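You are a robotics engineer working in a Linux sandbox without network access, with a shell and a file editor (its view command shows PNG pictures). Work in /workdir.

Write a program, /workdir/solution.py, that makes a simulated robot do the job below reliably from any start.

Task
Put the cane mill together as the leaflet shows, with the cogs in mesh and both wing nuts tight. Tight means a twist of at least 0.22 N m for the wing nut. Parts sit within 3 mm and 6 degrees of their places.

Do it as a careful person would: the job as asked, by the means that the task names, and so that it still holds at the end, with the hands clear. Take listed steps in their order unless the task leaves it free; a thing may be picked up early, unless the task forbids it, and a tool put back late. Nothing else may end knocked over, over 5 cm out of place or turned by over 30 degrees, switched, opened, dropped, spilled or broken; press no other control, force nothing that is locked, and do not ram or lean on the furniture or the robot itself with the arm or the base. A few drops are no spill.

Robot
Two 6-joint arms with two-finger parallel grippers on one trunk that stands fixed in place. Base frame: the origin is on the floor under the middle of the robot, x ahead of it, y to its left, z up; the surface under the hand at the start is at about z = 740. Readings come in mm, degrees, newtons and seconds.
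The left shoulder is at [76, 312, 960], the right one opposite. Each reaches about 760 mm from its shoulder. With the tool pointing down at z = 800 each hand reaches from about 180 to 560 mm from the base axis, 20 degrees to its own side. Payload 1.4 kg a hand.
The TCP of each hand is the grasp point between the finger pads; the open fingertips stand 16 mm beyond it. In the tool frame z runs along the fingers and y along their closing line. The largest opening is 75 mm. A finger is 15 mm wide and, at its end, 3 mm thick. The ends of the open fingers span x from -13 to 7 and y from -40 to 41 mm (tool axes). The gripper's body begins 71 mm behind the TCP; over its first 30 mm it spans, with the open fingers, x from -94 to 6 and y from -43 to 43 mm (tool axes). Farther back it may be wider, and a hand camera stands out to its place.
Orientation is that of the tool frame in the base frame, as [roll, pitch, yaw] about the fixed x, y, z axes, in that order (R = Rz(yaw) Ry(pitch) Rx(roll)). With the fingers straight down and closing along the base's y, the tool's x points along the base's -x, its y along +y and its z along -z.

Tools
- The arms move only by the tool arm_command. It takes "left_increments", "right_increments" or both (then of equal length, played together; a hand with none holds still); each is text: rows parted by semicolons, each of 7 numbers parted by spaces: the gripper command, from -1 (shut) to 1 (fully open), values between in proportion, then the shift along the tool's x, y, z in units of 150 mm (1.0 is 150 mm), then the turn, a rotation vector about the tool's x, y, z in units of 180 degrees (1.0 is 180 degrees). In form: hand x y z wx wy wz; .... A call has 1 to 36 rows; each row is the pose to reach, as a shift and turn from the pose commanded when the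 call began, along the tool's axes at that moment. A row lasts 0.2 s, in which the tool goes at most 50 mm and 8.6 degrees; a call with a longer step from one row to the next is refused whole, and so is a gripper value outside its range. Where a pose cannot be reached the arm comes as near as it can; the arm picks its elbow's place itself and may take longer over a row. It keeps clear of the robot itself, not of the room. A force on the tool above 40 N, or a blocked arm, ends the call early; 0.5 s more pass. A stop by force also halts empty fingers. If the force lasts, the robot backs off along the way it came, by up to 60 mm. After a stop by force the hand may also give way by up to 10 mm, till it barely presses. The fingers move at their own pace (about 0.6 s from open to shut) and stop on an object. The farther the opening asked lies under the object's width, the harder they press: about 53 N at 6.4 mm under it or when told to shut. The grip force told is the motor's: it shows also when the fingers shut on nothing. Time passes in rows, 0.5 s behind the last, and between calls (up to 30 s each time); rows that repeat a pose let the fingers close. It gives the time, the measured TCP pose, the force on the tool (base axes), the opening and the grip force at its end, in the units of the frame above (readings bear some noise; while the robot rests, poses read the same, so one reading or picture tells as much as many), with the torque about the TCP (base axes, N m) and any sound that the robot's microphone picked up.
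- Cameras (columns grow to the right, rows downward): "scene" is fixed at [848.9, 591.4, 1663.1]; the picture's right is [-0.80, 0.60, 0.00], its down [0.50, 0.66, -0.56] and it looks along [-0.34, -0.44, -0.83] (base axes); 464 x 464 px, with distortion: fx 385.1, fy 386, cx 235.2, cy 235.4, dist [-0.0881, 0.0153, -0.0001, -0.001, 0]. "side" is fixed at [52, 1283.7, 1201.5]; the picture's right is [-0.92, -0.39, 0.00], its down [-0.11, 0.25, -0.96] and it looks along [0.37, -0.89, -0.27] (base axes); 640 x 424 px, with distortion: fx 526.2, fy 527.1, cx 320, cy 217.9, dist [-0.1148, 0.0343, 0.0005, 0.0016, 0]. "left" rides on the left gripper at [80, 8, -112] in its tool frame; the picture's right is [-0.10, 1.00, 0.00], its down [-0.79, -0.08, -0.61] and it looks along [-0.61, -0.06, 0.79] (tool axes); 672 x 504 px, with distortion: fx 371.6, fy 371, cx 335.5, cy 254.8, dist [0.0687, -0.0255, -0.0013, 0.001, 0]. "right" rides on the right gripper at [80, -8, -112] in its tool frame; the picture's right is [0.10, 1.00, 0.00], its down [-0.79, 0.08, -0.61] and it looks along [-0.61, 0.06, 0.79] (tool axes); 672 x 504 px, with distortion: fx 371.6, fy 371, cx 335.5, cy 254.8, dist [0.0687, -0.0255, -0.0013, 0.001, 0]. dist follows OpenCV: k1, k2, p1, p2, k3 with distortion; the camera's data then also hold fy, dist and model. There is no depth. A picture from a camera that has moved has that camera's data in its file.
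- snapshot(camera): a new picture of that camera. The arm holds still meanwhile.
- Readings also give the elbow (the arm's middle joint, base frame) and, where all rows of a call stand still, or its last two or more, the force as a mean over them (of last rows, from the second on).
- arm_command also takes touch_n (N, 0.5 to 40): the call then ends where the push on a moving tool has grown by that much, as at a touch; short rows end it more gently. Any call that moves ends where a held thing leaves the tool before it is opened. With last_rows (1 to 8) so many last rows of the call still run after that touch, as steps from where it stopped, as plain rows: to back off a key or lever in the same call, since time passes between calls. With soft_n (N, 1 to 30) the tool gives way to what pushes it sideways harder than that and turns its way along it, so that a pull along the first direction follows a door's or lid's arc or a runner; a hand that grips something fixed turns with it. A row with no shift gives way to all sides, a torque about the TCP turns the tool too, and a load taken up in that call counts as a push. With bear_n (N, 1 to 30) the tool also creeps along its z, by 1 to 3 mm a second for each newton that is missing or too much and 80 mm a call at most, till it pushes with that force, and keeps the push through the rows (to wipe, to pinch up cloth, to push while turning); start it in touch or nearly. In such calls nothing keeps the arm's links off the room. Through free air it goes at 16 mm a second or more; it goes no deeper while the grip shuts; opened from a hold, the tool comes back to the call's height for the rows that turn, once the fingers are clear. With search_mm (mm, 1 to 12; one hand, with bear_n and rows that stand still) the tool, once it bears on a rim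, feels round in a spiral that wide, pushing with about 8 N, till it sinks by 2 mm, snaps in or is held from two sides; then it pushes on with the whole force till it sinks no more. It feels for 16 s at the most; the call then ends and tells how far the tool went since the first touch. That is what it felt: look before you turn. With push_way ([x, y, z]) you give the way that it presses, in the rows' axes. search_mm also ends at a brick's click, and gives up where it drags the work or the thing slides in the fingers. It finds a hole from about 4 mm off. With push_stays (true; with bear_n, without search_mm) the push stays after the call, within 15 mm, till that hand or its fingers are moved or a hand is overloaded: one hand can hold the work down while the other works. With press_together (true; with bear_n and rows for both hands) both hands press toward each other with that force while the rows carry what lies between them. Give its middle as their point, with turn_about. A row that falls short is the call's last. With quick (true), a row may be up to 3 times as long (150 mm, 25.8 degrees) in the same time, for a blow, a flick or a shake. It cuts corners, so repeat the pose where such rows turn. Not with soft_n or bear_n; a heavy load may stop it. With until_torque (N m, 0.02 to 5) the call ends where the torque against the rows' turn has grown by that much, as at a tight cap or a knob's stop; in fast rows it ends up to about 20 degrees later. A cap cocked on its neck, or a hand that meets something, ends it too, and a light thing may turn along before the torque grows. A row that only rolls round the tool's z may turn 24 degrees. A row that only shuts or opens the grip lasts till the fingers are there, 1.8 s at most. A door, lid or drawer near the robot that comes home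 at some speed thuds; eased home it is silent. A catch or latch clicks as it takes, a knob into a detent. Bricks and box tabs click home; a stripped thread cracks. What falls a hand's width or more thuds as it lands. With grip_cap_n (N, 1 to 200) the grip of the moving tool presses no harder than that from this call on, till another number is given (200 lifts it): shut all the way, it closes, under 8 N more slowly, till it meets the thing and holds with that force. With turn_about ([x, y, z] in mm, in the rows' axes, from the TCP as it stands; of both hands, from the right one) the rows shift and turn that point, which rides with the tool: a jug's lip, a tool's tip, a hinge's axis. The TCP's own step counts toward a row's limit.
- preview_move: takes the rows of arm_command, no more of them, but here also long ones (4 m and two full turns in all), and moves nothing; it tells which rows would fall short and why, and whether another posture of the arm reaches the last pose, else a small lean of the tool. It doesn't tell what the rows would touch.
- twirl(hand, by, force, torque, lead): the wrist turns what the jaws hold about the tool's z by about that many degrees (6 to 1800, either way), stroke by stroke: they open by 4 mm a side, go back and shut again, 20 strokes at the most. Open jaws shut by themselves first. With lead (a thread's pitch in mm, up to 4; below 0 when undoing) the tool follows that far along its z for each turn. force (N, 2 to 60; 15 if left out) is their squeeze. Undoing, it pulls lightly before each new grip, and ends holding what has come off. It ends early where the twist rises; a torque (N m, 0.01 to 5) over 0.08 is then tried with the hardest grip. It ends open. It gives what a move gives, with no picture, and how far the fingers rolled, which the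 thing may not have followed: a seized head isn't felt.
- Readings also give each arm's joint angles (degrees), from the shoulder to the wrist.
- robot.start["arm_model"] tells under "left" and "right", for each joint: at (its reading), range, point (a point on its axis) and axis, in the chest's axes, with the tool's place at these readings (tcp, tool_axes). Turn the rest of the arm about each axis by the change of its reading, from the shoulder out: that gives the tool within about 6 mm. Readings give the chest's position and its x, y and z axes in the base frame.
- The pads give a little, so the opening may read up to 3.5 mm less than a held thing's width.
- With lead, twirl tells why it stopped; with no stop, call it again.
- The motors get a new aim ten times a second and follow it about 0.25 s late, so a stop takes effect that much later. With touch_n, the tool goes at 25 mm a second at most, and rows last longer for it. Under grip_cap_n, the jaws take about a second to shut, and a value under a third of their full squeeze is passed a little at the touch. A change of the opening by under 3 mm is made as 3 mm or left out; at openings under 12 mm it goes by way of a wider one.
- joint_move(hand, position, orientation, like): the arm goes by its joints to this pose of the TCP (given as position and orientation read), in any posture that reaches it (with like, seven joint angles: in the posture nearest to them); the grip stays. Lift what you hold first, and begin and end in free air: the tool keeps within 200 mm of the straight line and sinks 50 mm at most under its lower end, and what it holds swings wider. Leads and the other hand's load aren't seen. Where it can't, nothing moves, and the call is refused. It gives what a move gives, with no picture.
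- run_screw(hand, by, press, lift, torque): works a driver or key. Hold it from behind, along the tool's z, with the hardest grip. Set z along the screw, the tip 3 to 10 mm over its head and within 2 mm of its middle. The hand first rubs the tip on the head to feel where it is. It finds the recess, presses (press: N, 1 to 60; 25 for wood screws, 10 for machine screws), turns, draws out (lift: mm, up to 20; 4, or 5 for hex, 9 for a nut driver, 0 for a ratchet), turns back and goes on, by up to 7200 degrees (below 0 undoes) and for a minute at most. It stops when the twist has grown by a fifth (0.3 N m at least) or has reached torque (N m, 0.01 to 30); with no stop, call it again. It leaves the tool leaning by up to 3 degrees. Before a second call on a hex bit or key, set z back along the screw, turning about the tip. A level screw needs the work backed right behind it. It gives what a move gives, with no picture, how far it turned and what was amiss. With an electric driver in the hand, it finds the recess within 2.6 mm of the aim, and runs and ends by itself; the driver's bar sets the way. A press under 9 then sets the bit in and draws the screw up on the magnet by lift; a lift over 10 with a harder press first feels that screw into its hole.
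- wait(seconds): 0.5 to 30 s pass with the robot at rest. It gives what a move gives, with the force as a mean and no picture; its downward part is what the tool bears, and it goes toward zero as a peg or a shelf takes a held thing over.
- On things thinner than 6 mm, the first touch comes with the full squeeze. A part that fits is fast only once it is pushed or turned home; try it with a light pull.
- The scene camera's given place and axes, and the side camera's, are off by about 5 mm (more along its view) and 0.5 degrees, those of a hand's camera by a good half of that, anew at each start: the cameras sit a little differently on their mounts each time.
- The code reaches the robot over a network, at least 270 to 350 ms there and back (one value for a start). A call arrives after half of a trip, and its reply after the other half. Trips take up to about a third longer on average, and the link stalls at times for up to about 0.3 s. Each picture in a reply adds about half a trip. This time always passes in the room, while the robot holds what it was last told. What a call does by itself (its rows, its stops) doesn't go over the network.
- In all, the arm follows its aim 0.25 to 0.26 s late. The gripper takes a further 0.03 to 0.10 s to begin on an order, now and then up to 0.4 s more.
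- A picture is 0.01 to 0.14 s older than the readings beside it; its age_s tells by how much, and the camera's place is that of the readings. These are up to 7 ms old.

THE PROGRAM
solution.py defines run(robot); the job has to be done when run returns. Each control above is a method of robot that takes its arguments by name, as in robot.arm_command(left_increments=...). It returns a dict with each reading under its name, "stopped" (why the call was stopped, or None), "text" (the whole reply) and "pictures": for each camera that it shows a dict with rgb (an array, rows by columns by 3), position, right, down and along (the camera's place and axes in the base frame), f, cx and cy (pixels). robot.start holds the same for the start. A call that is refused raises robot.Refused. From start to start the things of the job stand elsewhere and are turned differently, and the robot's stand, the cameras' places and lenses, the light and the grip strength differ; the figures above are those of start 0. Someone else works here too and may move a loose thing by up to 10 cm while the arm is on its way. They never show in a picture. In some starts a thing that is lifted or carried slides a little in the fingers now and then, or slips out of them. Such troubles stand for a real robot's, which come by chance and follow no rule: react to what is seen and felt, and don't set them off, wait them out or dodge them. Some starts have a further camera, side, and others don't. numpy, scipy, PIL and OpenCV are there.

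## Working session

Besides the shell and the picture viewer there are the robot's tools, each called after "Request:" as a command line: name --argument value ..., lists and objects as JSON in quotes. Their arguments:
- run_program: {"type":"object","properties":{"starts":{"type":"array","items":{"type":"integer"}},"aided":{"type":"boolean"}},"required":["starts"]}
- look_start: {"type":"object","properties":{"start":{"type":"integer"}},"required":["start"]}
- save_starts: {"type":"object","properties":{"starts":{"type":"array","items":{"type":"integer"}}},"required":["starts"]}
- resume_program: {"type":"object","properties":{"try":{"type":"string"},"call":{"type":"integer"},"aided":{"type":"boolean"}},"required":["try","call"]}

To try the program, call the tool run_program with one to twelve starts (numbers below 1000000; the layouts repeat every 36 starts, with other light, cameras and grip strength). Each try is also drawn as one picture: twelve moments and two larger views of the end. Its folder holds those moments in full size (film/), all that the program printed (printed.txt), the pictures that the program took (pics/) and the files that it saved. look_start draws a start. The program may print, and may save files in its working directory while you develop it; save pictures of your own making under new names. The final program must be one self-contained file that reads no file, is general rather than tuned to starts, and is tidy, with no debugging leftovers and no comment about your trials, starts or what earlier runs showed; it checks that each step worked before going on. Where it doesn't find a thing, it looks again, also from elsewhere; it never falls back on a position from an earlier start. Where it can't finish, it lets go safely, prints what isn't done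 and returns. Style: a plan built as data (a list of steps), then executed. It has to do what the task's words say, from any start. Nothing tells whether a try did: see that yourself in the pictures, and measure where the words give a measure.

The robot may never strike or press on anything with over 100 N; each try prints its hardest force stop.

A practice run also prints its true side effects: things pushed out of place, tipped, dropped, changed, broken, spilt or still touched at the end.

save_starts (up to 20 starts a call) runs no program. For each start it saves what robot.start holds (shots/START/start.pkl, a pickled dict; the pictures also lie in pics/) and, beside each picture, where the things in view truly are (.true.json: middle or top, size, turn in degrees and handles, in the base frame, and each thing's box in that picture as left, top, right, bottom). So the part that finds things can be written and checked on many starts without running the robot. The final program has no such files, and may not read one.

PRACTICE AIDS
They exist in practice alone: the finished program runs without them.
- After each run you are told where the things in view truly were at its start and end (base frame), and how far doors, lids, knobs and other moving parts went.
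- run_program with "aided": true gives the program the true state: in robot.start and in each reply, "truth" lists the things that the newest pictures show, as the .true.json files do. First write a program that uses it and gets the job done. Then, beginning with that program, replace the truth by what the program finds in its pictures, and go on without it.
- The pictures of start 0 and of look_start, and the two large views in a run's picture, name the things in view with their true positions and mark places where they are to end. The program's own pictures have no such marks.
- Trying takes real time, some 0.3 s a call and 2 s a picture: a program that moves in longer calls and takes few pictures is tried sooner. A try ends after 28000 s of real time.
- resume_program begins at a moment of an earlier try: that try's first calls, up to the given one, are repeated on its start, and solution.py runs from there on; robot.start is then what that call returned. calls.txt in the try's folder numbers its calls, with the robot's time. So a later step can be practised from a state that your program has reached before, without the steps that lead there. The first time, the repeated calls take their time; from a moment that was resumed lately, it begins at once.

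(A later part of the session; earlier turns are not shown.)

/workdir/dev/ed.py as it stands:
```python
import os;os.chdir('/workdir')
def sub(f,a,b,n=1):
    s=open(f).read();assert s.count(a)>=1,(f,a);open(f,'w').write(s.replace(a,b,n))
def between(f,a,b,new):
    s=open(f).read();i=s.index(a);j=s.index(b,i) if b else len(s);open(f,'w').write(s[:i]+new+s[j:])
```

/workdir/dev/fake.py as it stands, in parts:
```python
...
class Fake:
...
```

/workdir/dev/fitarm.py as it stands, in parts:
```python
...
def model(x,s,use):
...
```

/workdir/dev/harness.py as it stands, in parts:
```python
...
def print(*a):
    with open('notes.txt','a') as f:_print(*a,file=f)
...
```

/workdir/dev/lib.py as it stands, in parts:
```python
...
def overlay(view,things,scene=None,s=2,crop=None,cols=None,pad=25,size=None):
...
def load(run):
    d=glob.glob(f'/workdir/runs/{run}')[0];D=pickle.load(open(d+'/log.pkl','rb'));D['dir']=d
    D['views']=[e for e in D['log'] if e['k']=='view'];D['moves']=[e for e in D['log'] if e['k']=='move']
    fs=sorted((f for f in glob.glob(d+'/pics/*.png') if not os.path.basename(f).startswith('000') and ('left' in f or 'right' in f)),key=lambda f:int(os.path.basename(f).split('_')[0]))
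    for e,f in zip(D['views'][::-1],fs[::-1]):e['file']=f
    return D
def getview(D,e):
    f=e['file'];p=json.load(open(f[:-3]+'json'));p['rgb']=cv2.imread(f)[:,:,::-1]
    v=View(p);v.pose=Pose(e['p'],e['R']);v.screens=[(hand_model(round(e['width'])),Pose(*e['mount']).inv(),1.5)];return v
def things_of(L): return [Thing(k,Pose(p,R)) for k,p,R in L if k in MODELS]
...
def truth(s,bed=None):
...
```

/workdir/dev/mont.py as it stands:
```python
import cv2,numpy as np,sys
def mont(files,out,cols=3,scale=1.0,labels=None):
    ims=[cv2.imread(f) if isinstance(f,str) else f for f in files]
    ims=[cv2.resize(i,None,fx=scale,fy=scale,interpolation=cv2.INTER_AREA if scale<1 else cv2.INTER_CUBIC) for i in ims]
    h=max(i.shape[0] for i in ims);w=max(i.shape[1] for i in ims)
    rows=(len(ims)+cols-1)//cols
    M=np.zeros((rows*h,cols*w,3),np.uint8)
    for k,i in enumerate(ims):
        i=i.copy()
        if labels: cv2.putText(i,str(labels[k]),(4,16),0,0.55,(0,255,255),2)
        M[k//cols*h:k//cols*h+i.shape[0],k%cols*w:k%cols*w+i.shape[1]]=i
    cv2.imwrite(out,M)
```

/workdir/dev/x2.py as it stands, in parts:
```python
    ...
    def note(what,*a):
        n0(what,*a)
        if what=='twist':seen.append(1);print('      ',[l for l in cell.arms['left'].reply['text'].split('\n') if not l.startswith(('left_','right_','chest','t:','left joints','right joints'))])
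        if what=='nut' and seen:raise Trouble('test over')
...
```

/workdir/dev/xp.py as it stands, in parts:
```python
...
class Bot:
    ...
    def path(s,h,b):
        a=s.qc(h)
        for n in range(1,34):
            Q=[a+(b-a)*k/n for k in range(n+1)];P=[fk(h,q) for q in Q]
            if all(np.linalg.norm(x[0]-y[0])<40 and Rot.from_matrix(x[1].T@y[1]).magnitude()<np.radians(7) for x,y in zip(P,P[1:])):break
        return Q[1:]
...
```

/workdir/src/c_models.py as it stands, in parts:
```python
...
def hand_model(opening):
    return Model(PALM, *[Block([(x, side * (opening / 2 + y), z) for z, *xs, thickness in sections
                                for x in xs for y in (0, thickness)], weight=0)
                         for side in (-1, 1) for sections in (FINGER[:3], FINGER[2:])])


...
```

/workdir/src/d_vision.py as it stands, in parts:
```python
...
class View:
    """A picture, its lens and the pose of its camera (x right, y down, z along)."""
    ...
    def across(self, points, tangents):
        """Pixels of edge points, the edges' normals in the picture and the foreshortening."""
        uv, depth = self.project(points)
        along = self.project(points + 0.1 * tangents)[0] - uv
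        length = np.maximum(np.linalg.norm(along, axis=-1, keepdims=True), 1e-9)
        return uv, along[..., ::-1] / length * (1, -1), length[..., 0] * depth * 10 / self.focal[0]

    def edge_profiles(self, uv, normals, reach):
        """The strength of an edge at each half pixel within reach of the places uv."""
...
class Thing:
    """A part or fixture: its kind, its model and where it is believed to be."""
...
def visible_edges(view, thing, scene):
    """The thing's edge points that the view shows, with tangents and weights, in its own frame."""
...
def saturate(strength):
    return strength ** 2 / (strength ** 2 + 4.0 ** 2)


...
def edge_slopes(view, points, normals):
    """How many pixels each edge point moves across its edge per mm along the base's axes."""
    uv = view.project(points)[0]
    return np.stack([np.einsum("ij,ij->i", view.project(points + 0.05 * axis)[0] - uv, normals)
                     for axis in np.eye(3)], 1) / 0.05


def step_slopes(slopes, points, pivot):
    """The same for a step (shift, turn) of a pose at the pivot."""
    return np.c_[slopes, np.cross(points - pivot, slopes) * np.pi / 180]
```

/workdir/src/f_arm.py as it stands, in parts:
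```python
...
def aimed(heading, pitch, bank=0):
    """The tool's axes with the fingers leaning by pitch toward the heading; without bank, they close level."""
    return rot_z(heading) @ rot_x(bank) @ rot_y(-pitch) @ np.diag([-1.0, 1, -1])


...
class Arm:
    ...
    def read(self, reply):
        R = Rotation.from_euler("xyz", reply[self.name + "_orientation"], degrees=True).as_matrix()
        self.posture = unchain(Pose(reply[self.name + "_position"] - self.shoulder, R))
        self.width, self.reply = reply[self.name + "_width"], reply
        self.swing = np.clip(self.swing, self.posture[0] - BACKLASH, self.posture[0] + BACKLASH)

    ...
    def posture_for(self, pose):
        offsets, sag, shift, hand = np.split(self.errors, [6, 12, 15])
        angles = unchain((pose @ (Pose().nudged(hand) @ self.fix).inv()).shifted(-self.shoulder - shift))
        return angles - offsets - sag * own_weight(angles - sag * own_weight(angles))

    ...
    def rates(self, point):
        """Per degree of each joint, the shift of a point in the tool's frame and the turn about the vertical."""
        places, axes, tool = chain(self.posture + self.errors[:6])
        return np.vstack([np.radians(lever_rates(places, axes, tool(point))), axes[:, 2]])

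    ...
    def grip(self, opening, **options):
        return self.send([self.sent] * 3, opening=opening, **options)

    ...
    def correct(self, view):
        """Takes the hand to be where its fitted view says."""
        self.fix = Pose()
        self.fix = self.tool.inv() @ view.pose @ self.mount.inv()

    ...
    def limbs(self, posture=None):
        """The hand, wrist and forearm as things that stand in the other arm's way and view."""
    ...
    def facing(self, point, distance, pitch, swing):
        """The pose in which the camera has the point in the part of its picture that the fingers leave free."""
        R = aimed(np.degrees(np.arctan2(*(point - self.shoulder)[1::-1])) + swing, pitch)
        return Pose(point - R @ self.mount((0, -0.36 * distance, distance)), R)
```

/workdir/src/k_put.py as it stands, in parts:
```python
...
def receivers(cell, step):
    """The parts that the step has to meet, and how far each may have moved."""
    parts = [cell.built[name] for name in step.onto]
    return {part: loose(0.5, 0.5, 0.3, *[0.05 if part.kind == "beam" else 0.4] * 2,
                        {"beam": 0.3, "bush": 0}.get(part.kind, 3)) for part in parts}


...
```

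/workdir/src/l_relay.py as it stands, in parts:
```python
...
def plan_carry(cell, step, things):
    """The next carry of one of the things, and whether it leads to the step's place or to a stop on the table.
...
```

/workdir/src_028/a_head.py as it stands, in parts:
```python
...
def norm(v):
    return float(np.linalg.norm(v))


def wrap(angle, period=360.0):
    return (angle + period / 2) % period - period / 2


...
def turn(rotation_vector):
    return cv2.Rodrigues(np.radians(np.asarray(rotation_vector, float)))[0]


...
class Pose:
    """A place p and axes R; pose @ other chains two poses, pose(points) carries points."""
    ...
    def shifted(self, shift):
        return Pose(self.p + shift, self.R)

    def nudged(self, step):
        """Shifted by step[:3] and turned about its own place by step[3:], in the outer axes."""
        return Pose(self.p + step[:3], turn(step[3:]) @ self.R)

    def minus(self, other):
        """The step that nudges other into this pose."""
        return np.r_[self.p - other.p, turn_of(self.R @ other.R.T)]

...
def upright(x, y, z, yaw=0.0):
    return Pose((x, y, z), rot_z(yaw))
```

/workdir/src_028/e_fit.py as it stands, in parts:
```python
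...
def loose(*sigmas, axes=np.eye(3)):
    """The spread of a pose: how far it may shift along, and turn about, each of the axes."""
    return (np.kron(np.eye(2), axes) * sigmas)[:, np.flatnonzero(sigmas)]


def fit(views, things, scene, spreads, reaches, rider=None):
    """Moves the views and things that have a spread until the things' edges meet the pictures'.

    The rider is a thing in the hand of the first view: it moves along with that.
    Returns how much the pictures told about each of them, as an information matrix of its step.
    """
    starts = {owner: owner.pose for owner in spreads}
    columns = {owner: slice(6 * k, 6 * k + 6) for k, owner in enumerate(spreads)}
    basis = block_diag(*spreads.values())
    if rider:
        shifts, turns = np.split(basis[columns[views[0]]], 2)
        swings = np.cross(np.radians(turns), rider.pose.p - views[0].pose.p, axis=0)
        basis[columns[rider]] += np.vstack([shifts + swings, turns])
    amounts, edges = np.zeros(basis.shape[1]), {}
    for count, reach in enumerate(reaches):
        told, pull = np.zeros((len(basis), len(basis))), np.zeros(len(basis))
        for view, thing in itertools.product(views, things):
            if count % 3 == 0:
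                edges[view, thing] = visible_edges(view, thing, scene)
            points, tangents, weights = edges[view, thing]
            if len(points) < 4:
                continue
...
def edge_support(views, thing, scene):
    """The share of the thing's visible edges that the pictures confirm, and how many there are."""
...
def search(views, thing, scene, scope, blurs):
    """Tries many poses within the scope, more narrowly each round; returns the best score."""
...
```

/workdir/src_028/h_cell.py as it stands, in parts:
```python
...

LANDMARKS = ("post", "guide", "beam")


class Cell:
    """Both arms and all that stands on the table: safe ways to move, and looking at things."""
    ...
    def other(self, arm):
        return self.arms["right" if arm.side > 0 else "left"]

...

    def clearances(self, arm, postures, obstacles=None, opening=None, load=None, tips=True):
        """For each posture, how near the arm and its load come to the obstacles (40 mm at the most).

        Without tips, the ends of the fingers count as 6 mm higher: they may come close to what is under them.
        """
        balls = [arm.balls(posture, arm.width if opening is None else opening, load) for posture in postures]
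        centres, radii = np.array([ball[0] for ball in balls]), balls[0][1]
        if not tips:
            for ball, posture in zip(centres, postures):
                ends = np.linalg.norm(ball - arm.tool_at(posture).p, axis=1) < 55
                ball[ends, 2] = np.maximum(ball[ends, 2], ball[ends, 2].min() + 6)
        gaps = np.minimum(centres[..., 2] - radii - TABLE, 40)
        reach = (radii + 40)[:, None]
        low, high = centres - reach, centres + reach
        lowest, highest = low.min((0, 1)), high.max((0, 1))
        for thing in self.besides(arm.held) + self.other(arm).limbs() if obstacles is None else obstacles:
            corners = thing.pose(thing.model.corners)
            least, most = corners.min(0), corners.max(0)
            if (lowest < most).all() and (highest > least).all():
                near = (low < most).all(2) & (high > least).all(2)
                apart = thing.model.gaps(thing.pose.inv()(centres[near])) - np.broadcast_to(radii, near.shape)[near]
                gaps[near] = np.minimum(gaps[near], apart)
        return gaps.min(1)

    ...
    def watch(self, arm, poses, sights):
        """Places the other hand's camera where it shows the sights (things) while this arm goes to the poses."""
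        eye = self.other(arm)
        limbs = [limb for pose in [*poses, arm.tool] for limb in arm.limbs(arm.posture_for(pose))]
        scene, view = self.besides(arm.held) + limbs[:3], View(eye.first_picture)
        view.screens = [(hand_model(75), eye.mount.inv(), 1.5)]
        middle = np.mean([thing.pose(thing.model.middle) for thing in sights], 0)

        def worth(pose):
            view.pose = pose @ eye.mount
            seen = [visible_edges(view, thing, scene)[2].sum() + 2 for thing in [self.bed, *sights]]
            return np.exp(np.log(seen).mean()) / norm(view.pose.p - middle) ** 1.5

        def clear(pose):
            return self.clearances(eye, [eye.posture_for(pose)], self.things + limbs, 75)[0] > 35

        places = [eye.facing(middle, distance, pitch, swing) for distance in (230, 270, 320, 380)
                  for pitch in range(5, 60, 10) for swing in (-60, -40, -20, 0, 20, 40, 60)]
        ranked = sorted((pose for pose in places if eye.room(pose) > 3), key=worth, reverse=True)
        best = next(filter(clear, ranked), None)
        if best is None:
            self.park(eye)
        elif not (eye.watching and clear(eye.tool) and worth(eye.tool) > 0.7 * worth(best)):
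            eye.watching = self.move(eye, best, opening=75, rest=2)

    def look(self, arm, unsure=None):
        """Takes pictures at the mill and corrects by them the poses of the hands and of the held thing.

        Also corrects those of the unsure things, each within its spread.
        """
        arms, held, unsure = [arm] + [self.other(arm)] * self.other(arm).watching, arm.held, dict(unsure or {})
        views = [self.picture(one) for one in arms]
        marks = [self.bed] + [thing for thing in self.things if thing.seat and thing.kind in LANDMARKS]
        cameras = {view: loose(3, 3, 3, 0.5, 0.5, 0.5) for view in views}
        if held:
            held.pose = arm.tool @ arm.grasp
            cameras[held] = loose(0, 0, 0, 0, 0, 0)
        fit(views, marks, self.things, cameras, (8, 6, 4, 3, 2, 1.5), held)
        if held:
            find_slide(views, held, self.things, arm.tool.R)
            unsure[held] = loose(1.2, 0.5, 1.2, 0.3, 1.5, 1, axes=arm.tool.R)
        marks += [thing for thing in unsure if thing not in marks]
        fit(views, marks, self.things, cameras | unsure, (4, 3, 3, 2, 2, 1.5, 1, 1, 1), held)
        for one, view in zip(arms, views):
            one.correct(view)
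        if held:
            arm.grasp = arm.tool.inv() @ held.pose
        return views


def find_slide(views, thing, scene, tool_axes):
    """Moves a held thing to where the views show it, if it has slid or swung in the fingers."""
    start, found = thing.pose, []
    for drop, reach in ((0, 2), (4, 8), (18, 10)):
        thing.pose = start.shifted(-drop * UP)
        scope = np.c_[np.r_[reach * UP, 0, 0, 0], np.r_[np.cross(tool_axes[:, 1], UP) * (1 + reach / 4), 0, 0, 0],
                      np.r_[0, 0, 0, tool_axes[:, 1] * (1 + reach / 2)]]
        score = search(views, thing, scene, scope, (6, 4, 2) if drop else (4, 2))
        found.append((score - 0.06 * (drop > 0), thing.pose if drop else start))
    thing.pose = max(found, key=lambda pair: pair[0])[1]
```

```bash
cd /workdir/dev; cat > /tmp/w2.py <<'E'
import sys;sys.path.insert(0,'/workdir/dev')
from lib import *
def looks(run):
    D=load(run);cps=sorted((pickle.load(open(f,'rb'))|{'n':os.path.basename(f)[3:-4]} for f in glob.glob(D['dir']+'/cp_*.pkl')),key=lambda s:s['call'])
    for i,e in enumerate(D['views']):
        if 'look' not in e['caller'] or not any(c in e['caller'] for c in('bring','put')):continue
        cp=[c for c in cps if c['call']<=e['call']][-1];T=[Thing(t['kind'],Pose(*t['pose'][1:])) for t in cp['things']]
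        for t,d in zip(T,cp['things']):
            t.seat=d.get('seat')
            if t.seat and t.kind=='bush':t.pose=Pose((*t.pose.p[:2],T[0].pose.p[2]+(-10.5 if t.pose.p[2]<800 else 89.5)))
        held=[a['held'] for a in cp['arms'].values() if a['held'] is not None]
        if not held:continue
        h=T[held[0]];hs=[t for t in things_of(e['things']) if t.kind==h.kind];h.pose=hs[-1].pose
        own=cp['arms'][e['arm']]['held'] is not None
        yield D,e,cp['n'][:-5],own,T,h
if __name__=='__main__':
  ims=[]
  for run,name,o,k in [x.split(':') for x in sys.argv[1:]]:
    L=[x for x in looks(run) if x[2]==name and x[3]==(o=='own')];D,e,n,own,T,h=L[int(k)];v=getview(D,e);marks=[T[0]]+[t for t in T if t.seat and t.kind in LANDMARKS]
    v.rgb=np.uint8(255*(v.rgb/255.)**.7)
    for p in (v.pose,Pose(*e['p0'])):
        v.pose=p;ims.append(overlay(v,marks,T,s=1.04,crop=(0,0,672,300))[::-1,::-1])
  cv2.imwrite('/workdir/dev/m0.png',np.vstack([np.hstack(ims[i:i+2]) for i in range(0,len(ims),2)]))
E
python /tmp/w2.py 028_start28:middle_lower_bush:own:0 028_start15:beam:own:0 028_start15:crank:w:0 028_start28:left_roller:own:1
```

```text
(no output)
```

View /workdir/dev/m0.png

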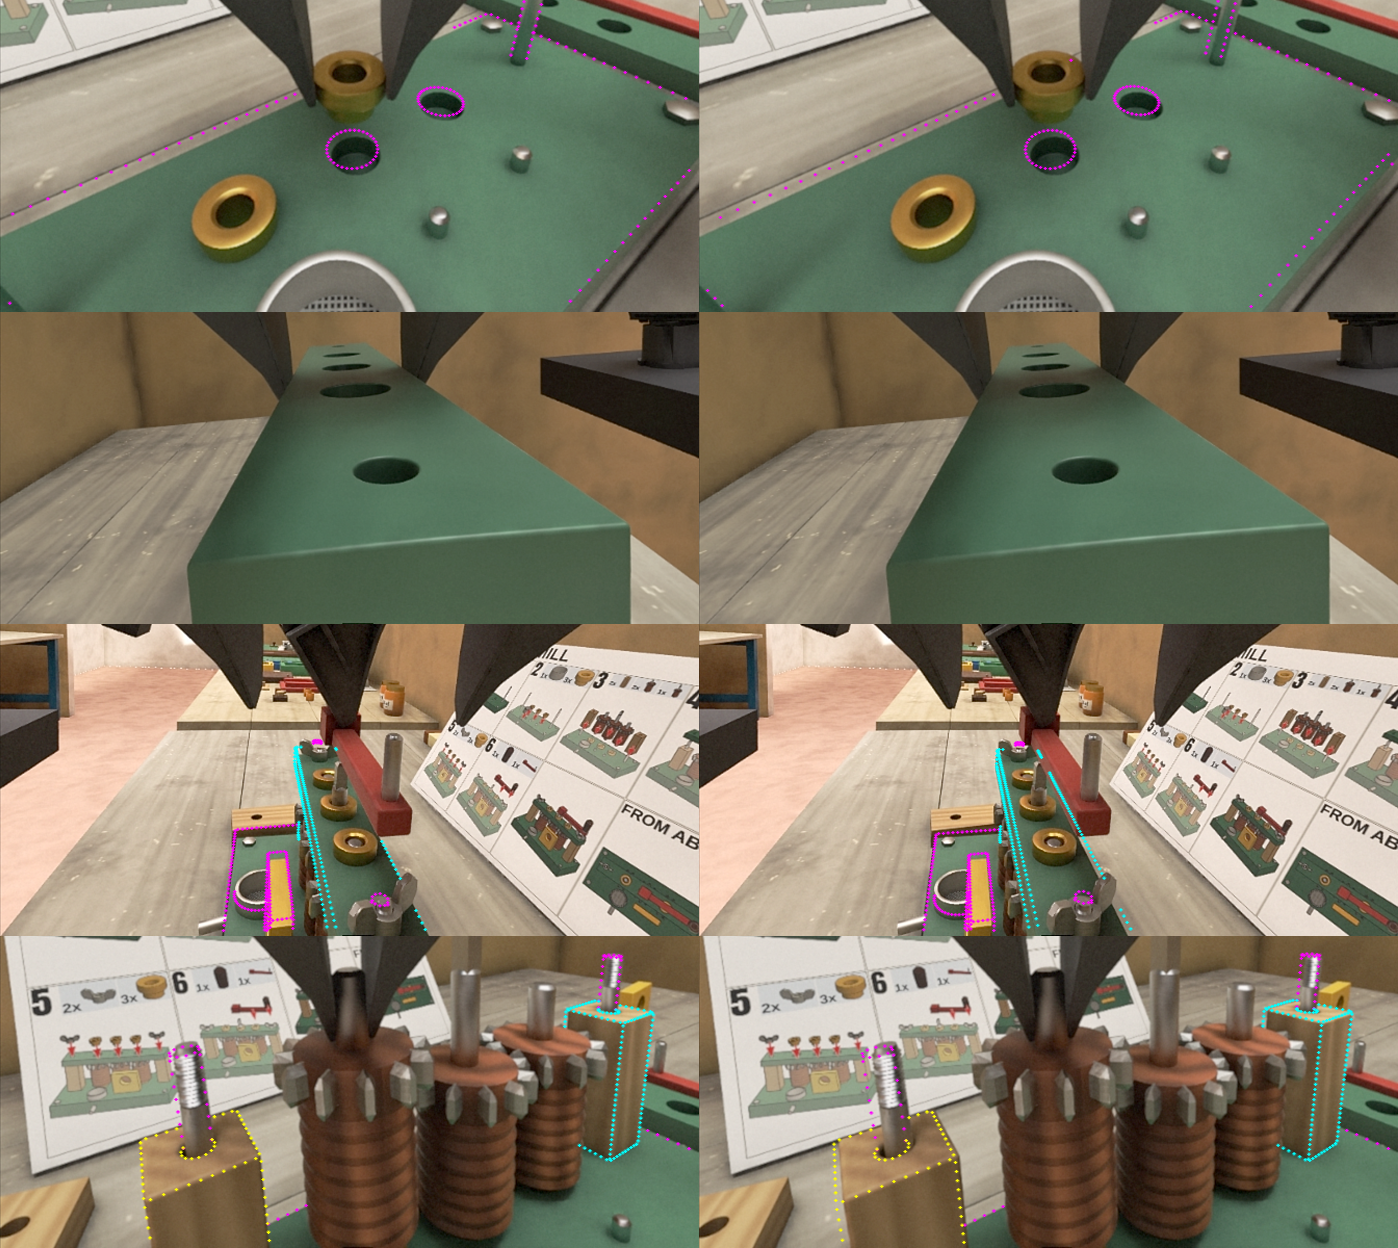

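```bash
cd /workdir/dev; cat > /tmp/w3.py <<'E'
import sys,time;sys.path.insert(0,'/workdir/dev');sys.path.insert(0,'/tmp')
from lib import *
from w2 import looks
def sup(v,marks,T):
    r=[edge_support([v],m,T) for m in marks];return sum(s*(n+3) for s,n in r)/(sum(n for s,n in r)+10),sum(n for s,n in r)
def A(v,marks,T):
    fit([v],marks,T,{v:loose(3,3,3,.5,.5,.5)},(8,6,4,3,2,1.5))
def B(v,marks,T,offs=list(itertools.product((0,-1,1),(0,-1,1))),R=(5,4,3,2,1.5)):
    s=v.pose;F=[]
    for a,b in offs:
        v.pose=s@Pose(R=turn((a,b,0)));fit([v],marks,T,{v:loose(3,3,3,.5,.5,.5)},R)
        d=v.pose.minus(s)/(3,3,3,.5,.5,.5);F.append((sup(v,marks,T)[0]-0.004*d@d,v.pose))
    v.pose=max(F,key=lambda f:f[0])[1]
def C(v,marks,T):
    s=v.pose;E=[(m,visible_edges(v,m,T)) for m in marks]
    P=np.vstack([m.pose(e[0]) for m,e in E]);Tn=np.vstack([e[1]@m.pose.R.T for m,e in E]);W=np.concatenate([e[2] for m,e in E])
    if len(P)<4:return
    uv,N,_=v.across(P,Tn);off,S=v.edge_profiles(uv,N,20);S=saturate(S);rates=-step_slopes(edge_slopes(v,P,N),P,v.pose.p)
    dice=np.random.default_rng(0);sig=vec(3,3,3,.5,.5,.5);cs=np.zeros((1,6))
    for scale,blur in ((1,4),(.45,2.5),(.2,1.5)):
        Sb=cv2.GaussianBlur(S,(0,0),2*blur*.6,sigmaY=1e-3);z=cs[dice.integers(len(cs),size=1500)]+dice.normal(0,scale,(1500,6))
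        idx=np.clip(((z*sig)@rates.T-off[0])*2+.5,0,len(off)-1).astype(int);sc=Sb[np.arange(len(P)),idx]@W/(W.sum()+10)-0.002*(z*z).sum(1)
        cs=z[np.argsort(-sc)[:20]]
    v.pose=s.nudged(cs[0]*sig);fit([v],marks,T,{v:loose(3,3,3,.5,.5,.5)},(4,3,2,1.5))
tt=np.zeros(3);out=[]
for run in sys.argv[1:]:
    seen=set()
    for D,e,n,own,T,h in looks(run):
        if (n,own) in seen:continue
        seen.add((n,own));v=getview(D,e);marks=[T[0]]+[t for t in T if t.seat and t.kind in LANDMARKS];r=[];P=[];v.light
        for k,f in enumerate((A,B,C)):
            v.pose=Pose(*e['p0']);t0=time.process_time();f(v,marks,T);tt[k]+=time.process_time()-t0
            fit([v],marks,T,{v:loose(3,3,3,.5,.5,.5)},(3,2,1.5,1,1,1));s,c=sup(v,marks,T);d=v.pose.minus(Pose(*e['p0']));r.append((s,norm(d[:3]),norm(d[3:])))
        out.append([x[0] for x in r])
        if np.ptp(out[-1])>.05:print(run[4:],n,'own' if own else 'W','%d'%c,' '.join('%.2f(%.0f,%.1f)'%x for x in r))
print(np.mean(out,0),tt/len(out),len(out))
E
python /tmp/w3.py 028_start15 028_start28 > /tmp/o1 & python /tmp/w3.py 028_start21 028_start66 028_start59 > /tmp/o2; wait; cat /tmp/o1 /tmp/o2
```

```text
start15 right_post own 9 0.20(2,0.2) 0.22(1,1.0) 0.25(5,0.4)
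start15 right_post W 111 0.48(6,1.9) 0.68(2,0.5) 0.67(2,0.6)
start15 left_post W 111 0.49(10,0.9) 0.66(8,1.4) 0.45(3,0.4)
start28 middle_lower_bush own 154 0.30(5,1.4) 0.74(2,0.4) 0.74(2,0.4)
start28 right_post own 10 0.21(1,0.1) 0.21(1,0.1) 0.09(6,0.4)
start28 right_post W 113 0.45(4,1.3) 0.71(8,0.9) 0.71(3,1.0)
start28 left_post W 16 0.42(1,0.2) 0.42(1,0.2) 0.31(3,0.7)
[0.6  0.62 0.61] [0.04 0.35 0.05] 72
start21 middle_lower_bush own 157 0.36(3,1.3) 0.82(3,0.4) 0.82(3,0.4)
start21 right_post own 9 0.23(1,0.1) 0.29(0,1.0) 0.21(6,0.4)
start66 right_post own 10 0.23(1,0.2) 0.23(1,0.9) 0.14(3,0.4)
start66 right_post W 82 0.60(5,1.3) 0.66(4,0.7) 0.65(4,0.7)
start59 right_post W 82 0.63(4,0.7) 0.45(9,0.4) 0.64(2,0.4)
start59 grip W 24 0.46(0,0.4) 0.57(1,0.5) 0.57(2,0.6)
[0.61 0.61 0.61] [0.04 0.36 0.05] 108
```

```bash
cd /workdir/dev; cat > /tmp/e1.py <<'E'
import sys;sys.path.insert(0,'/workdir/dev')
from ed import *
f='src/e_fit.py'
sub(f,'''def fit(views, things''','''def hinged(scope, lever):
    """The same spread, where its turns go about a point from which the lever leads to the pose."""
    shifts, turns = np.split(scope, 2)
    return np.vstack([shifts + np.cross(np.radians(turns), lever, axis=0), turns])


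def fit(views, things''')
between(f,'''        shifts, turns = np.split(basis[columns[views[0]]], 2)''','''    amounts, edges =''','''        basis[columns[rider]] += hinged(basis[columns[views[0]]], rider.pose.p - views[0].pose.p)
''')
f='src/h_cell.py'
sub(f,'''LANDMARKS = ("post", "guide", "beam")
''','''LANDMARKS = ("post", "guide", "beam")
CAMERA_DOUBT = vec(3, 3, 3, 0.5, 0.5, 0.5)      # how far a hand's camera may be from where its arm tells
''')
between(f,'''        cameras = {view: loose(3, 3, 3, 0.5, 0.5, 0.5) for view in views}''',None,'''        if held:
            held.pose = arm.tool @ arm.grasp
        for one, view in zip(arms, views):
            find_camera(view, marks, self.things)
            one.correct(view)
        if held:
            held.pose = arm.tool @ arm.grasp
            find_slide(views, held, self.things, arm.tool)
            unsure[held] = hinged(loose(1.2, 0.5, 1.2, 0.3, 1.5, 1, axes=arm.tool.R), held.pose.p - arm.tool.p)
        marks += [thing for thing in unsure if thing not in marks]
        fit(views, marks, self.things, {view: loose(*CAMERA_DOUBT) for view in views} | unsure,
            (4, 3, 3, 2, 2, 1.5, 1, 1, 1), held)
        for one, view in zip(arms, views):
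            one.correct(view)
        if held:
            arm.grasp = arm.tool.inv() @ held.pose
        return views


def find_camera(view, marks, scene):
    """Fits a view's pose to the landmarks; unless they show well at once, it also starts from askew."""
    start, found = view.pose, []
    for askew in itertools.product((0, -1, 1), (0, -1, 1), (0,)):
        view.pose = start @ Pose(R=turn(askew))
        fit([view], marks, scene, {view: loose(*CAMERA_DOUBT)}, (6, 5, 4, 3, 2, 1.5, 1))
        supports, counts = np.array([edge_support([view], mark, scene) for mark in marks]).T
        support = supports @ counts / (counts.sum() + 10)
        found.append((support - 0.004 * norm(view.pose.minus(start) / CAMERA_DOUBT) ** 2, view.pose))
        if found[0][0] > 0.62 or counts.sum() < 25:
            break
    view.pose = max(found, key=lambda pair: pair[0])[1]


def find_slide(views, thing, scene, tool):
    """Moves a held thing to where the views show it, if it has slid or swung in the fingers."""
    start, found, across = thing.pose, [], tool.R[:, 1]
    for drop, reach, swing in ((0, 0, 0), (0, 2, 4), (3, 6, 9), (18, 10, 9)):
        thing.pose = start.shifted(-drop * UP)
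        scope = hinged(np.c_[np.r_[UP, 0, 0, 0], np.r_[np.cross(across, UP), 0, 0, 0], np.r_[0, 0, 0, across]], start.p - tool.p)
        if reach:
            search(views, thing, scene, scope * (reach, 1 + reach / 4, swing), (6, 4, 2))
        searched = thing.pose
        fit(views, [thing], scene, {thing: np.c_[scope * 1.5, loose(0.5, 0.5, 0.5, 0, 0, 1)]}, (4, 3, 2, 1.5, 1, 1))
        support = np.mean([edge_support([view], thing, scene)[0] for view in views])
        found.append((support - 0.03 * (reach > 0) - 0.03 * (drop > 0), searched))
    note("slide", tuple(pair[0] for pair in found))
    thing.pose = max(found, key=lambda pair: pair[0])[1]
''')
E
python /tmp/e1.py; cat > /tmp/w4.py <<'E'
import sys,time;sys.path.insert(0,'/workdir/dev');sys.path.insert(0,'/tmp')
from lib import *
import lib
from w2 import looks
N=[]
lib.note=lambda w,t:N.append(np.round(t,2))
for run in sys.argv[2:]:
    L=list(looks(run));seen=collections.Counter()
    for i,(D,e,n,own,T,h) in enumerate(L):
        if not own or not (sys.argv[1]=='all' or n==sys.argv[1]):continue
        seen[n]+=1
        if sys.argv[1]=='all' and seen[n]!=2:continue
        E=[e]+[x[1] for x in L[i+1:i+2] if not x[3]];V=[getview(D,x) for x in E];marks=[T[0]]+[t for t in T if t.seat and t.kind in LANDMARKS]
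        mount=Pose(*e['mount']);tool=V[0].pose@mount.inv();old=h.pose
        if h.kind=='bush':h.pose=old=old.shifted(-UP)
        grasp=tool.inv()@h.pose
        for v in V[1:]:v.screens+=[(hand_model(round(e['width'])),v.pose.inv()@tool,3),(WRIST,v.pose.inv()@tool,3)]
        t0=time.process_time()
        for v,x in zip(V,E):v.pose=Pose(*x['p0']);find_camera(v,marks,T)
        tool=V[0].pose@mount.inv();h.pose=tool@grasp;s0=h.pose
        find_slide(V,h,T,tool);d=h.pose.minus(s0)
        fit(V,marks+[h],T,{v:loose(*CAMERA_DOUBT) for v in V}|{h:hinged(loose(1.2,.5,1.2,.3,1.5,1,axes=tool.R),h.pose.p-tool.p)},(4,3,3,2,2,1.5,1,1,1),h)
        if sys.argv[1]!='all' or norm(h.pose.minus(old)[:2])>1 or N[-1].argmax():print(run[4:],n,e['call'],N[-1],N[-1].argmax(),np.round(d,1),'->',h.pose.minus(old).round(1),[round(edge_support([v],h,T)[0],2) for v in V],'%.1fs'%(time.process_time()-t0))
E
python /tmp/w4.py left_roller 028_start21 > /tmp/o1 & python /tmp/w4.py left_post 028_start15 028_start28 | sed 's/np.float64//g'; wait; cat /tmp/o1| sed 's/np.float64//g'
```

```text
start15 left_post 194 [0.39 0.46 0.35 0.41] 1 [-1.4 -0.   1.3  0.  -1.   0. ] -> [-2.9 -0.2  3.2  0.5 -0.7  0.4] [(0.66), (0.73)] 0.8s
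start15 left_post 197 [0.42 0.36 0.31 0.38] 0 [0. 0. 0. 0. 0. 0.] -> [-2.8 -0.1  1.2  0.3 -0.8  0.2] [(0.69), (0.52)] 0.7s
start15 left_post 206 [0.44 0.39 0.43 0.43] 0 [0. 0. 0. 0. 0. 0.] -> [-3.3 -0.1  0.7  0.2 -1.1  0. ] [(0.69), (0.53)] 0.7s
start15 left_post 212 [0.42 0.36 0.33 0.39] 0 [0. 0. 0. 0. 0. 0.] -> [-3.3  0.1 -0.9  0.  -1.6 -0.2] [(0.68), (0.52)] 0.7s
start15 left_post 218 [0.48 0.33 0.36 0.37] 0 [0. 0. 0. 0. 0. 0.] -> [-3.4  0.1 -1.1  0.1 -1.5  0.1] [(0.69), (0.46)] 0.7s
start15 left_post 228 [0.5  0.45 0.42 0.34] 0 [0. 0. 0. 0. 0. 0.] -> [-3.5 -0.1  0.6  0.3 -1.1  0.3] [(0.67), (0.48)] 0.7s
start15 left_post 236 [0.51 0.47 0.43 0.29] 0 [0. 0. 0. 0. 0. 0.] -> [-3.3 -0.1  0.6  0.3 -1.1  0.3] [(0.69), (0.48)] 0.6s
start15 left_post 246 [0.5  0.46 0.4  0.41] 0 [0. 0. 0. 0. 0. 0.] -> [-0.  -0.  -0.  -0.  -0.1 -0. ] [(0.7), (0.34)] 0.6s
start15 left_post 253 [0.51 0.4  0.36 0.34] 0 [0. 0. 0. 0. 0. 0.] -> [-3.  -0.1  0.3  0.2 -1.2  0.2] [(0.7), (0.48)] 0.6s
start15 left_post 263 [0.48 0.44 0.41 0.33] 0 [0. 0. 0. 0. 0. 0.] -> [ 0.1 -0.   0.1 -0.   0.1 -0. ] [(0.69), (0.29)] 0.6s
start15 left_post 272 [0.46 0.42 0.34 0.42] 0 [0. 0. 0. 0. 0. 0.] -> [ 0.1 -0.   0.2  0.   0.1 -0. ] [(0.69), (0.27)] 0.6s
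start15 left_post 283 [0.34 0.32 0.26 0.37] 3 [-4.2 -0.  -1.9 -0.   4.6 -0. ] -> [-4.   0.  -1.5 -0.4  4.7  0.6] [(0.45)] 0.4s
start28 left_post 287 [0.51 0.47 0.42 0.28] 0 [0. 0. 0. 0. 0. 0.] -> [ 0.3 -0.1  0.4 -0.   0.2 -0. ] [(0.69), (0.68)] 0.4s
start28 left_post 290 [0.55 0.52 0.49 0.42] 0 [0. 0. 0. 0. 0. 0.] -> [ 0.  -0.  -0.1 -0.  -0.  -0. ] [(0.7), (0.7)] 0.4s
start28 left_post 300 [0.42 0.4  0.37 0.25] 0 [0. 0. 0. 0. 0. 0.] -> [ 0.7  0.  -1.   0.1  0.3  0. ] [(0.41)] 0.4s
start21 left_roller 266 [0.57 0.54 0.52 0.17] 0 [0. 0. 0. 0. 0. 0.] -> [-0.  0. -0.  0.  0. -0.] [(0.54), (0.61)] 1.5s
start21 left_roller 270 [0.51 0.48 0.45 0.29] 0 [0. 0. 0. 0. 0. 0.] -> [ 0.  0.  0. -0. -0.  0.] [(0.51), (0.52)] 1.7s
start21 left_roller 277 [0.5  0.47 0.44 0.25] 0 [0. 0. 0. 0. 0. 0.] -> [-0.  0.  0.  0. -0.  0.] [(0.52), (0.5)] 1.7s
start21 left_roller 284 [0.5  0.46 0.44 0.24] 0 [0. 0. 0. 0. 0. 0.] -> [-0.  0. -0.  0.  0. -0.] [(0.52), (0.5)] 1.7s
start21 left_roller 293 [0.49 0.46 0.43 0.22] 0 [0. 0. 0. 0. 0. 0.] -> [ 0. -0. -0. -0. -0.  0.] [(0.52), (0.48)] 1.7s
start21 left_roller 305 [0.36 0.48 0.45 0.23] 1 [ 6.8 -3.1 -0.4 -2.2 -4.7  0. ] -> [ 7.7 -2.8 -0.1 -1.9 -5.  -0.3] [(0.55), (0.49)] 1.7s
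start21 left_roller 314 [0.42 0.45 0.44 0.2 ] 1 [ 3.2 -1.5  0.2 -1.3 -2.9 -0. ] -> [ 4.7 -1.6 -0.1 -1.3 -3.8 -0.3] [(0.58), (0.46)] 1.7s
start21 left_roller 326 [0.37 0.48 0.47 0.44] 1 [ 5.7 -2.7  0.8 -2.  -4.2 -0. ] -> [ 7.8 -2.9  0.4 -2.3 -6.1 -0.5] [(0.6), (0.51)] 1.8s
start21 left_roller 334 [0.32 0.46 0.43 0.4 ] 1 [ 5.2 -2.4  0.2 -1.7 -3.6 -0. ] -> [ 7.1 -2.5  0.2 -2.1 -6.  -0.5] [(0.62), (0.49)] 1.8s
start21 left_roller 344 [0.36 0.45 0.43 0.39] 1 [ 5.6 -2.7  0.1 -2.  -4.1 -0.1] -> [ 6.8 -2.5  0.  -2.  -5.5 -0.6] [(0.54), (0.49)] 1.8s
start21 left_roller 353 [0.35 0.47 0.44 0.44] 1 [ 6.3 -3.   0.4 -2.2 -4.7 -0. ] -> [ 7.2 -2.5  0.2 -1.9 -5.6 -0.7] [(0.59), (0.51)] 1.8s
start21 left_roller 364 [0.33 0.27 0.52 0.53] 3 [  0.4  -0.2 -12.7   0.2   0.4   0. ] -> [  0.7  -0.3 -12.7   0.1   0.   -0.1] [(0.58)] 0.8s
```

```bash
cd /workdir/dev; cat > t11.py <<'E'
"""watcher poses per step, dry"""
from fake import *
import time,lib
exec(open('x2.py').read())
lib.note=lambda *a:0
s=int(sys.argv[1]);c=Cell(Fake(s));c.bed=Thing('bed',upright(520,40,774,-90));c.things=[c.bed]+truth(s)+[Thing('wing nut',upright(330,-250-60*k,740,s*37+50*k)) for k in (0,1)]
for a in c.arms.values():a.posture=a.posture_for(Pose((370,400*a.side,970),aimed(0,5)));a.swing=a.posture[0]
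def move(arm,pose,*a,**k):arm.posture=arm.posture_for(pose);arm.swing=arm.posture[0];return True
c.move=move;ims=[]
for step in PLAN:
    if step.work not in(fit_part,fit_crank):continue
    t=c.loose(step.kind)[0];seat=c.bed.pose@step.place
    for _ in range(4):
        h=plan_carry(c,step,[t])
        if h.final:break
        t.pose=h.goal
    arm=h.arm;arm.held=t;arm.grasp=h.tool.inv();arm.width=h.grip.width;goal=h.goal;arm.watching=False
    via=c.bed.pose.R@(*step.via[:2],max(step.via[2],step.entry));ends=[goal.shifted(sh)@arm.grasp.inv() for sh in (via+22*UP,0*UP)]
    move(arm,ends[0]);t.pose=goal.shifted(UP*(step.entry+10));t0=time.time()
    c.watch(arm,ends,[Thing(step.kind,t.pose),*receivers(c,step)]);eye=c.other(arm);t0=time.time()-t0
    move(arm,t.pose@h.tool)
    v=View(eye.first_picture);v.pose=eye.tool@eye.mount;v.screens=[(hand_model(75),eye.mount.inv(),1.5)];v.rgb=v.rgb*0+60
    sc=c.things+arm.limbs();marks=[c.bed]+[x for x in c.things if x.seat and x.kind in LANDMARKS]
    d=(v.pose.p-t.pose.p);o=(arm.tool@arm.mount).p-t.pose.p
    print('%-18s'%step.name,eye.name[0],eye.watching,d.round(),'%.0f'%norm(d),'angle %.0f'%wrap(np.degrees(np.arctan2(d[1],d[0])-np.arctan2(o[1],o[0]))),'marks',[round(visible_edges(v,m,sc)[2].sum()) for m in marks],'thing',round(visible_edges(v,t,sc)[2].sum()),'%.1fs'%t0)
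    ims.append(cv2.resize(overlay(v,marks+[t]+list(receivers(c,step)),sc,s=1,crop=(0,0,672,340))[::-1,::-1],None,fx=.5,fy=.5,interpolation=cv2.INTER_AREA))
    arm.held=None;arm.width=75;t.seat=t.pose=goal;c.built[step.name]=t
ims+=[0*ims[0]]*(-len(ims)%4)
cv2.imwrite('m0.png',np.vstack([np.hstack(ims[i:i+4]) for i in range(0,len(ims),4)]))
E
python t11.py 15; cat > /tmp/e2.py <<'E'
import sys;sys.path.insert(0,'/workdir/dev')
from ed import *
f='src/h_cell.py'
sub(f,'''    def clearances(self''','''    def landmarks(self):
        return [self.bed] + [thing for thing in self.things if thing.seat and thing.kind in LANDMARKS]

    def clearances(self''')
sub(f,'''        marks = [self.bed] + [thing for thing in self.things if thing.seat and thing.kind in LANDMARKS]
''','''        marks = self.landmarks()
''')
sub(f,'''            seen = [visible_edges(view, thing, scene)[2].sum() + 2 for thing in [self.bed, *sights]]
''','''            seen = [sum(visible_edges(view, thing, scene)[2].sum() for thing in things) + 2
                    for things in [self.landmarks(), *zip(sights)]]
''')
sub(f,'''        places = [eye.facing(middle, distance, pitch, swing) for distance in (230, 270, 320, 380)
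''','''        centre = middle - 0.3 * UP * (middle[2] - self.bed.pose.p[2])
        places = [eye.facing(centre, distance, pitch, swing) for distance in (230, 270, 320, 380)
''')
sub(f,'0.7 * worth(best)','0.8 * worth(best)')
E
python /tmp/e2.py; echo; python t11.py 15
```

```text
strainer           l True [-238.  136.   97.] 291 angle -74 marks [259] thing 80 0.7s
left lower bush    r True [-203. -184.   94.] 290 angle 67 marks [270] thing 58 0.4s
middle lower bush  r True [-215. -170.   94.] 290 angle 73 marks [261] thing 56 0.5s
right lower bush   r True [-162. -221.   94.] 290 angle 78 marks [245] thing 52 0.5s
right post         r True [-102. -254.  126.] 302 angle 72 marks [119] thing 86 0.3s
left post          r True [-102. -478.  126.] 505 angle 82 marks [117, 14] thing 77 0.4s
right roller       r True [-228. -153.  104.] 293 angle 73 marks [148, 131, 130] thing 144 0.8s
drive roller       r True [-228. -205.  104.] 323 angle 76 marks [135, 131, 130] thing 127 0.7s
left roller        r True [-203. -184.  104.] 293 angle 71 marks [108, 46, 101] thing 127 0.7s
guide              l True [-311.  229.  150.] 414 angle -40 marks [113, 49, 130] thing 116 0.6s
beam               r True [ -44. -213.  121.] 249 angle 172 marks [26, 0, 14, 11] thing 218 0.3s
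right wing nut     l True [-208.  179.   95.] 290 angle -115 marks [11, 8, 0, 106, 0] thing 29 0.4s
left wing nut      r True [ -18. -274.   95.] 290 angle 66 marks [11, 0, 0, 77, 0] thing 40 0.2s
right upper bush   r True [-156. -208.   58.] 267 angle 77 marks [57, 20, 47, 295, 102] thing 59 0.8s
middle upper bush  r True [-156. -260.   25.] 304 angle 93 marks [57, 20, 47, 259, 102] thing 75 0.8s
left upper bush    r True [-156. -312.   58.] 354 angle 87 marks [57, 20, 47, 228, 102] thing 62 0.8s
crank              r True [ -73. -323.  125.] 354 angle 81 marks [60, 0, 20, 151, 102] thing 210 0.6s
grip               l True [-181.  178.   70.] 264 angle -79 marks [1, 0, 0, 29, 0] thing 34 0.3s

strainer           l True [-238.  136.   90.] 289 angle -74 marks [258] thing 80 0.7s
left lower bush    r True [-203. -184.   89.] 288 angle 67 marks [274] thing 58 0.4s
middle lower bush  r True [-215. -170.   89.] 288 angle 73 marks [266] thing 58 0.5s
right lower bush   r True [-162. -221.   89.] 288 angle 78 marks [251] thing 54 0.5s
right post         r True [-102. -254.   76.] 285 angle 72 marks [177] thing 86 0.5s
left post          r True [-102. -478.   76.] 495 angle 82 marks [142, 77] thing 79 0.3s
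right roller       r True [-228. -153.   93.] 290 angle 73 marks [148, 131, 120] thing 147 1.4s
drive roller       r True [-228. -205.   93.] 320 angle 76 marks [136, 131, 120] thing 126 1.2s
left roller        r True [-203. -184.   93.] 290 angle 71 marks [108, 50, 105] thing 129 0.8s
guide              l True [-180.  270.  116.] 345 angle -60 marks [93, 17, 99] thing 101 0.9s
beam               r True [-222.  -73.   41.] 237 angle 111 marks [39, 61, 106, 36] thing 295 0.6s
right wing nut     l True [-208.  179.   55.] 280 angle -115 marks [12, 38, 0, 210, 12] thing 29 0.5s
left wing nut      r True [-346. -171.   90.] 396 angle 6 marks [31, 8, 84, 289, 41] thing 90 0.5s
right upper bush   r True [-156. -208.   32.] 262 angle 77 marks [63, 45, 45, 287, 132] thing 70 1.6s
middle upper bush  r True [-156. -260.   -1.] 303 angle 93 marks [63, 45, 45, 251, 132] thing 87 1.5s
left upper bush    r True [-207. -197.   32.] 288 angle 67 marks [38, 16, 61, 232, 84] thing 74 1.3s
crank              r True [ -65. -292.  140.] 331 angle 81 marks [69, 4, 14, 167, 142] thing 207 1.3s
grip               l True [-111.  218.   58.] 251 angle -97 marks [1, 22, 0, 57, 0] thing 36 0.6s
```

```bash
cd /workdir/dev; cat > /tmp/e3.py <<'E'
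import sys;sys.path.insert(0,'/workdir/dev')
from ed import *
f='src/h_cell.py'
sub(f,'''            return np.exp(np.log(seen).mean()) / norm(view.pose.p - middle) ** 1.5
''','''            sight = view.pose.p - middle
            crossing = min(norm(np.cross(sight, own_sight)) / norm(sight) / norm(own_sight), 0.85)
            return crossing * np.exp(np.log(seen).mean()) / norm(sight) ** 2
''')
sub(f,'''        middle = np.mean([thing.pose(thing.model.middle) for thing in sights], 0)
''','''        middle = np.mean([thing.pose(thing.model.middle) for thing in sights], 0)
        own_sight = (poses[0] @ arm.mount).p - middle
''')
sub(f,'''        centre = middle - 0.3 * UP * (middle[2] - self.bed.pose.p[2])
        places = [eye.facing(centre, distance, pitch, swing) for distance in (230, 270, 320, 380)
''','''        places = [eye.facing(middle - lower * UP, distance, pitch, swing)
                  for distance in (230, 270, 320, 380) for lower in (0, 0.3 * (middle[2] - self.bed.pose.p[2]))
''')
E
python /tmp/e3.py; python t11.py 15
```

```text
strainer           l True [-238.  136.   90.] 289 angle -74 marks [258] thing 80 1.2s
left lower bush    r True [-203. -184.   89.] 288 angle 67 marks [274] thing 58 0.7s
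middle lower bush  r True [-215. -170.   89.] 288 angle 73 marks [266] thing 58 0.9s
right lower bush   r True [-162. -221.   89.] 288 angle 78 marks [251] thing 54 0.9s
right post         r True [-102. -254.   76.] 285 angle 72 marks [177] thing 86 0.6s
left post          r True [-102. -478.   76.] 495 angle 82 marks [142, 77] thing 79 0.3s
right roller       r True [-228. -153.   93.] 290 angle 73 marks [148, 131, 120] thing 147 2.1s
drive roller       r True [-228. -205.   93.] 320 angle 76 marks [136, 131, 120] thing 126 1.9s
left roller        r True [-203. -184.   93.] 290 angle 71 marks [108, 50, 105] thing 129 1.5s
guide              l True [-180.  270.  116.] 345 angle -60 marks [93, 17, 99] thing 101 1.8s
beam               r True [-222.  -73.   41.] 237 angle 111 marks [39, 61, 106, 36] thing 295 1.0s
right wing nut     l True [-208.  179.   55.] 280 angle -115 marks [12, 38, 0, 210, 12] thing 29 1.0s
left wing nut      r True [ -21. -324.   71.] 332 angle 66 marks [30, 0, 0, 157, 3] thing 43 0.8s
right upper bush   r True [-156. -208.   32.] 262 angle 77 marks [63, 45, 45, 287, 132] thing 70 3.1s
middle upper bush  r True [-156. -260.   -1.] 303 angle 93 marks [63, 45, 45, 251, 132] thing 87 2.3s
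left upper bush    r True [-207. -197.   32.] 288 angle 67 marks [38, 16, 61, 232, 84] thing 74 2.0s
crank              r True [ -65. -292.  140.] 331 angle 81 marks [69, 4, 14, 167, 142] thing 207 2.0s
grip               l True [-111.  218.   58.] 251 angle -97 marks [1, 22, 0, 57, 0] thing 36 1.0s
```

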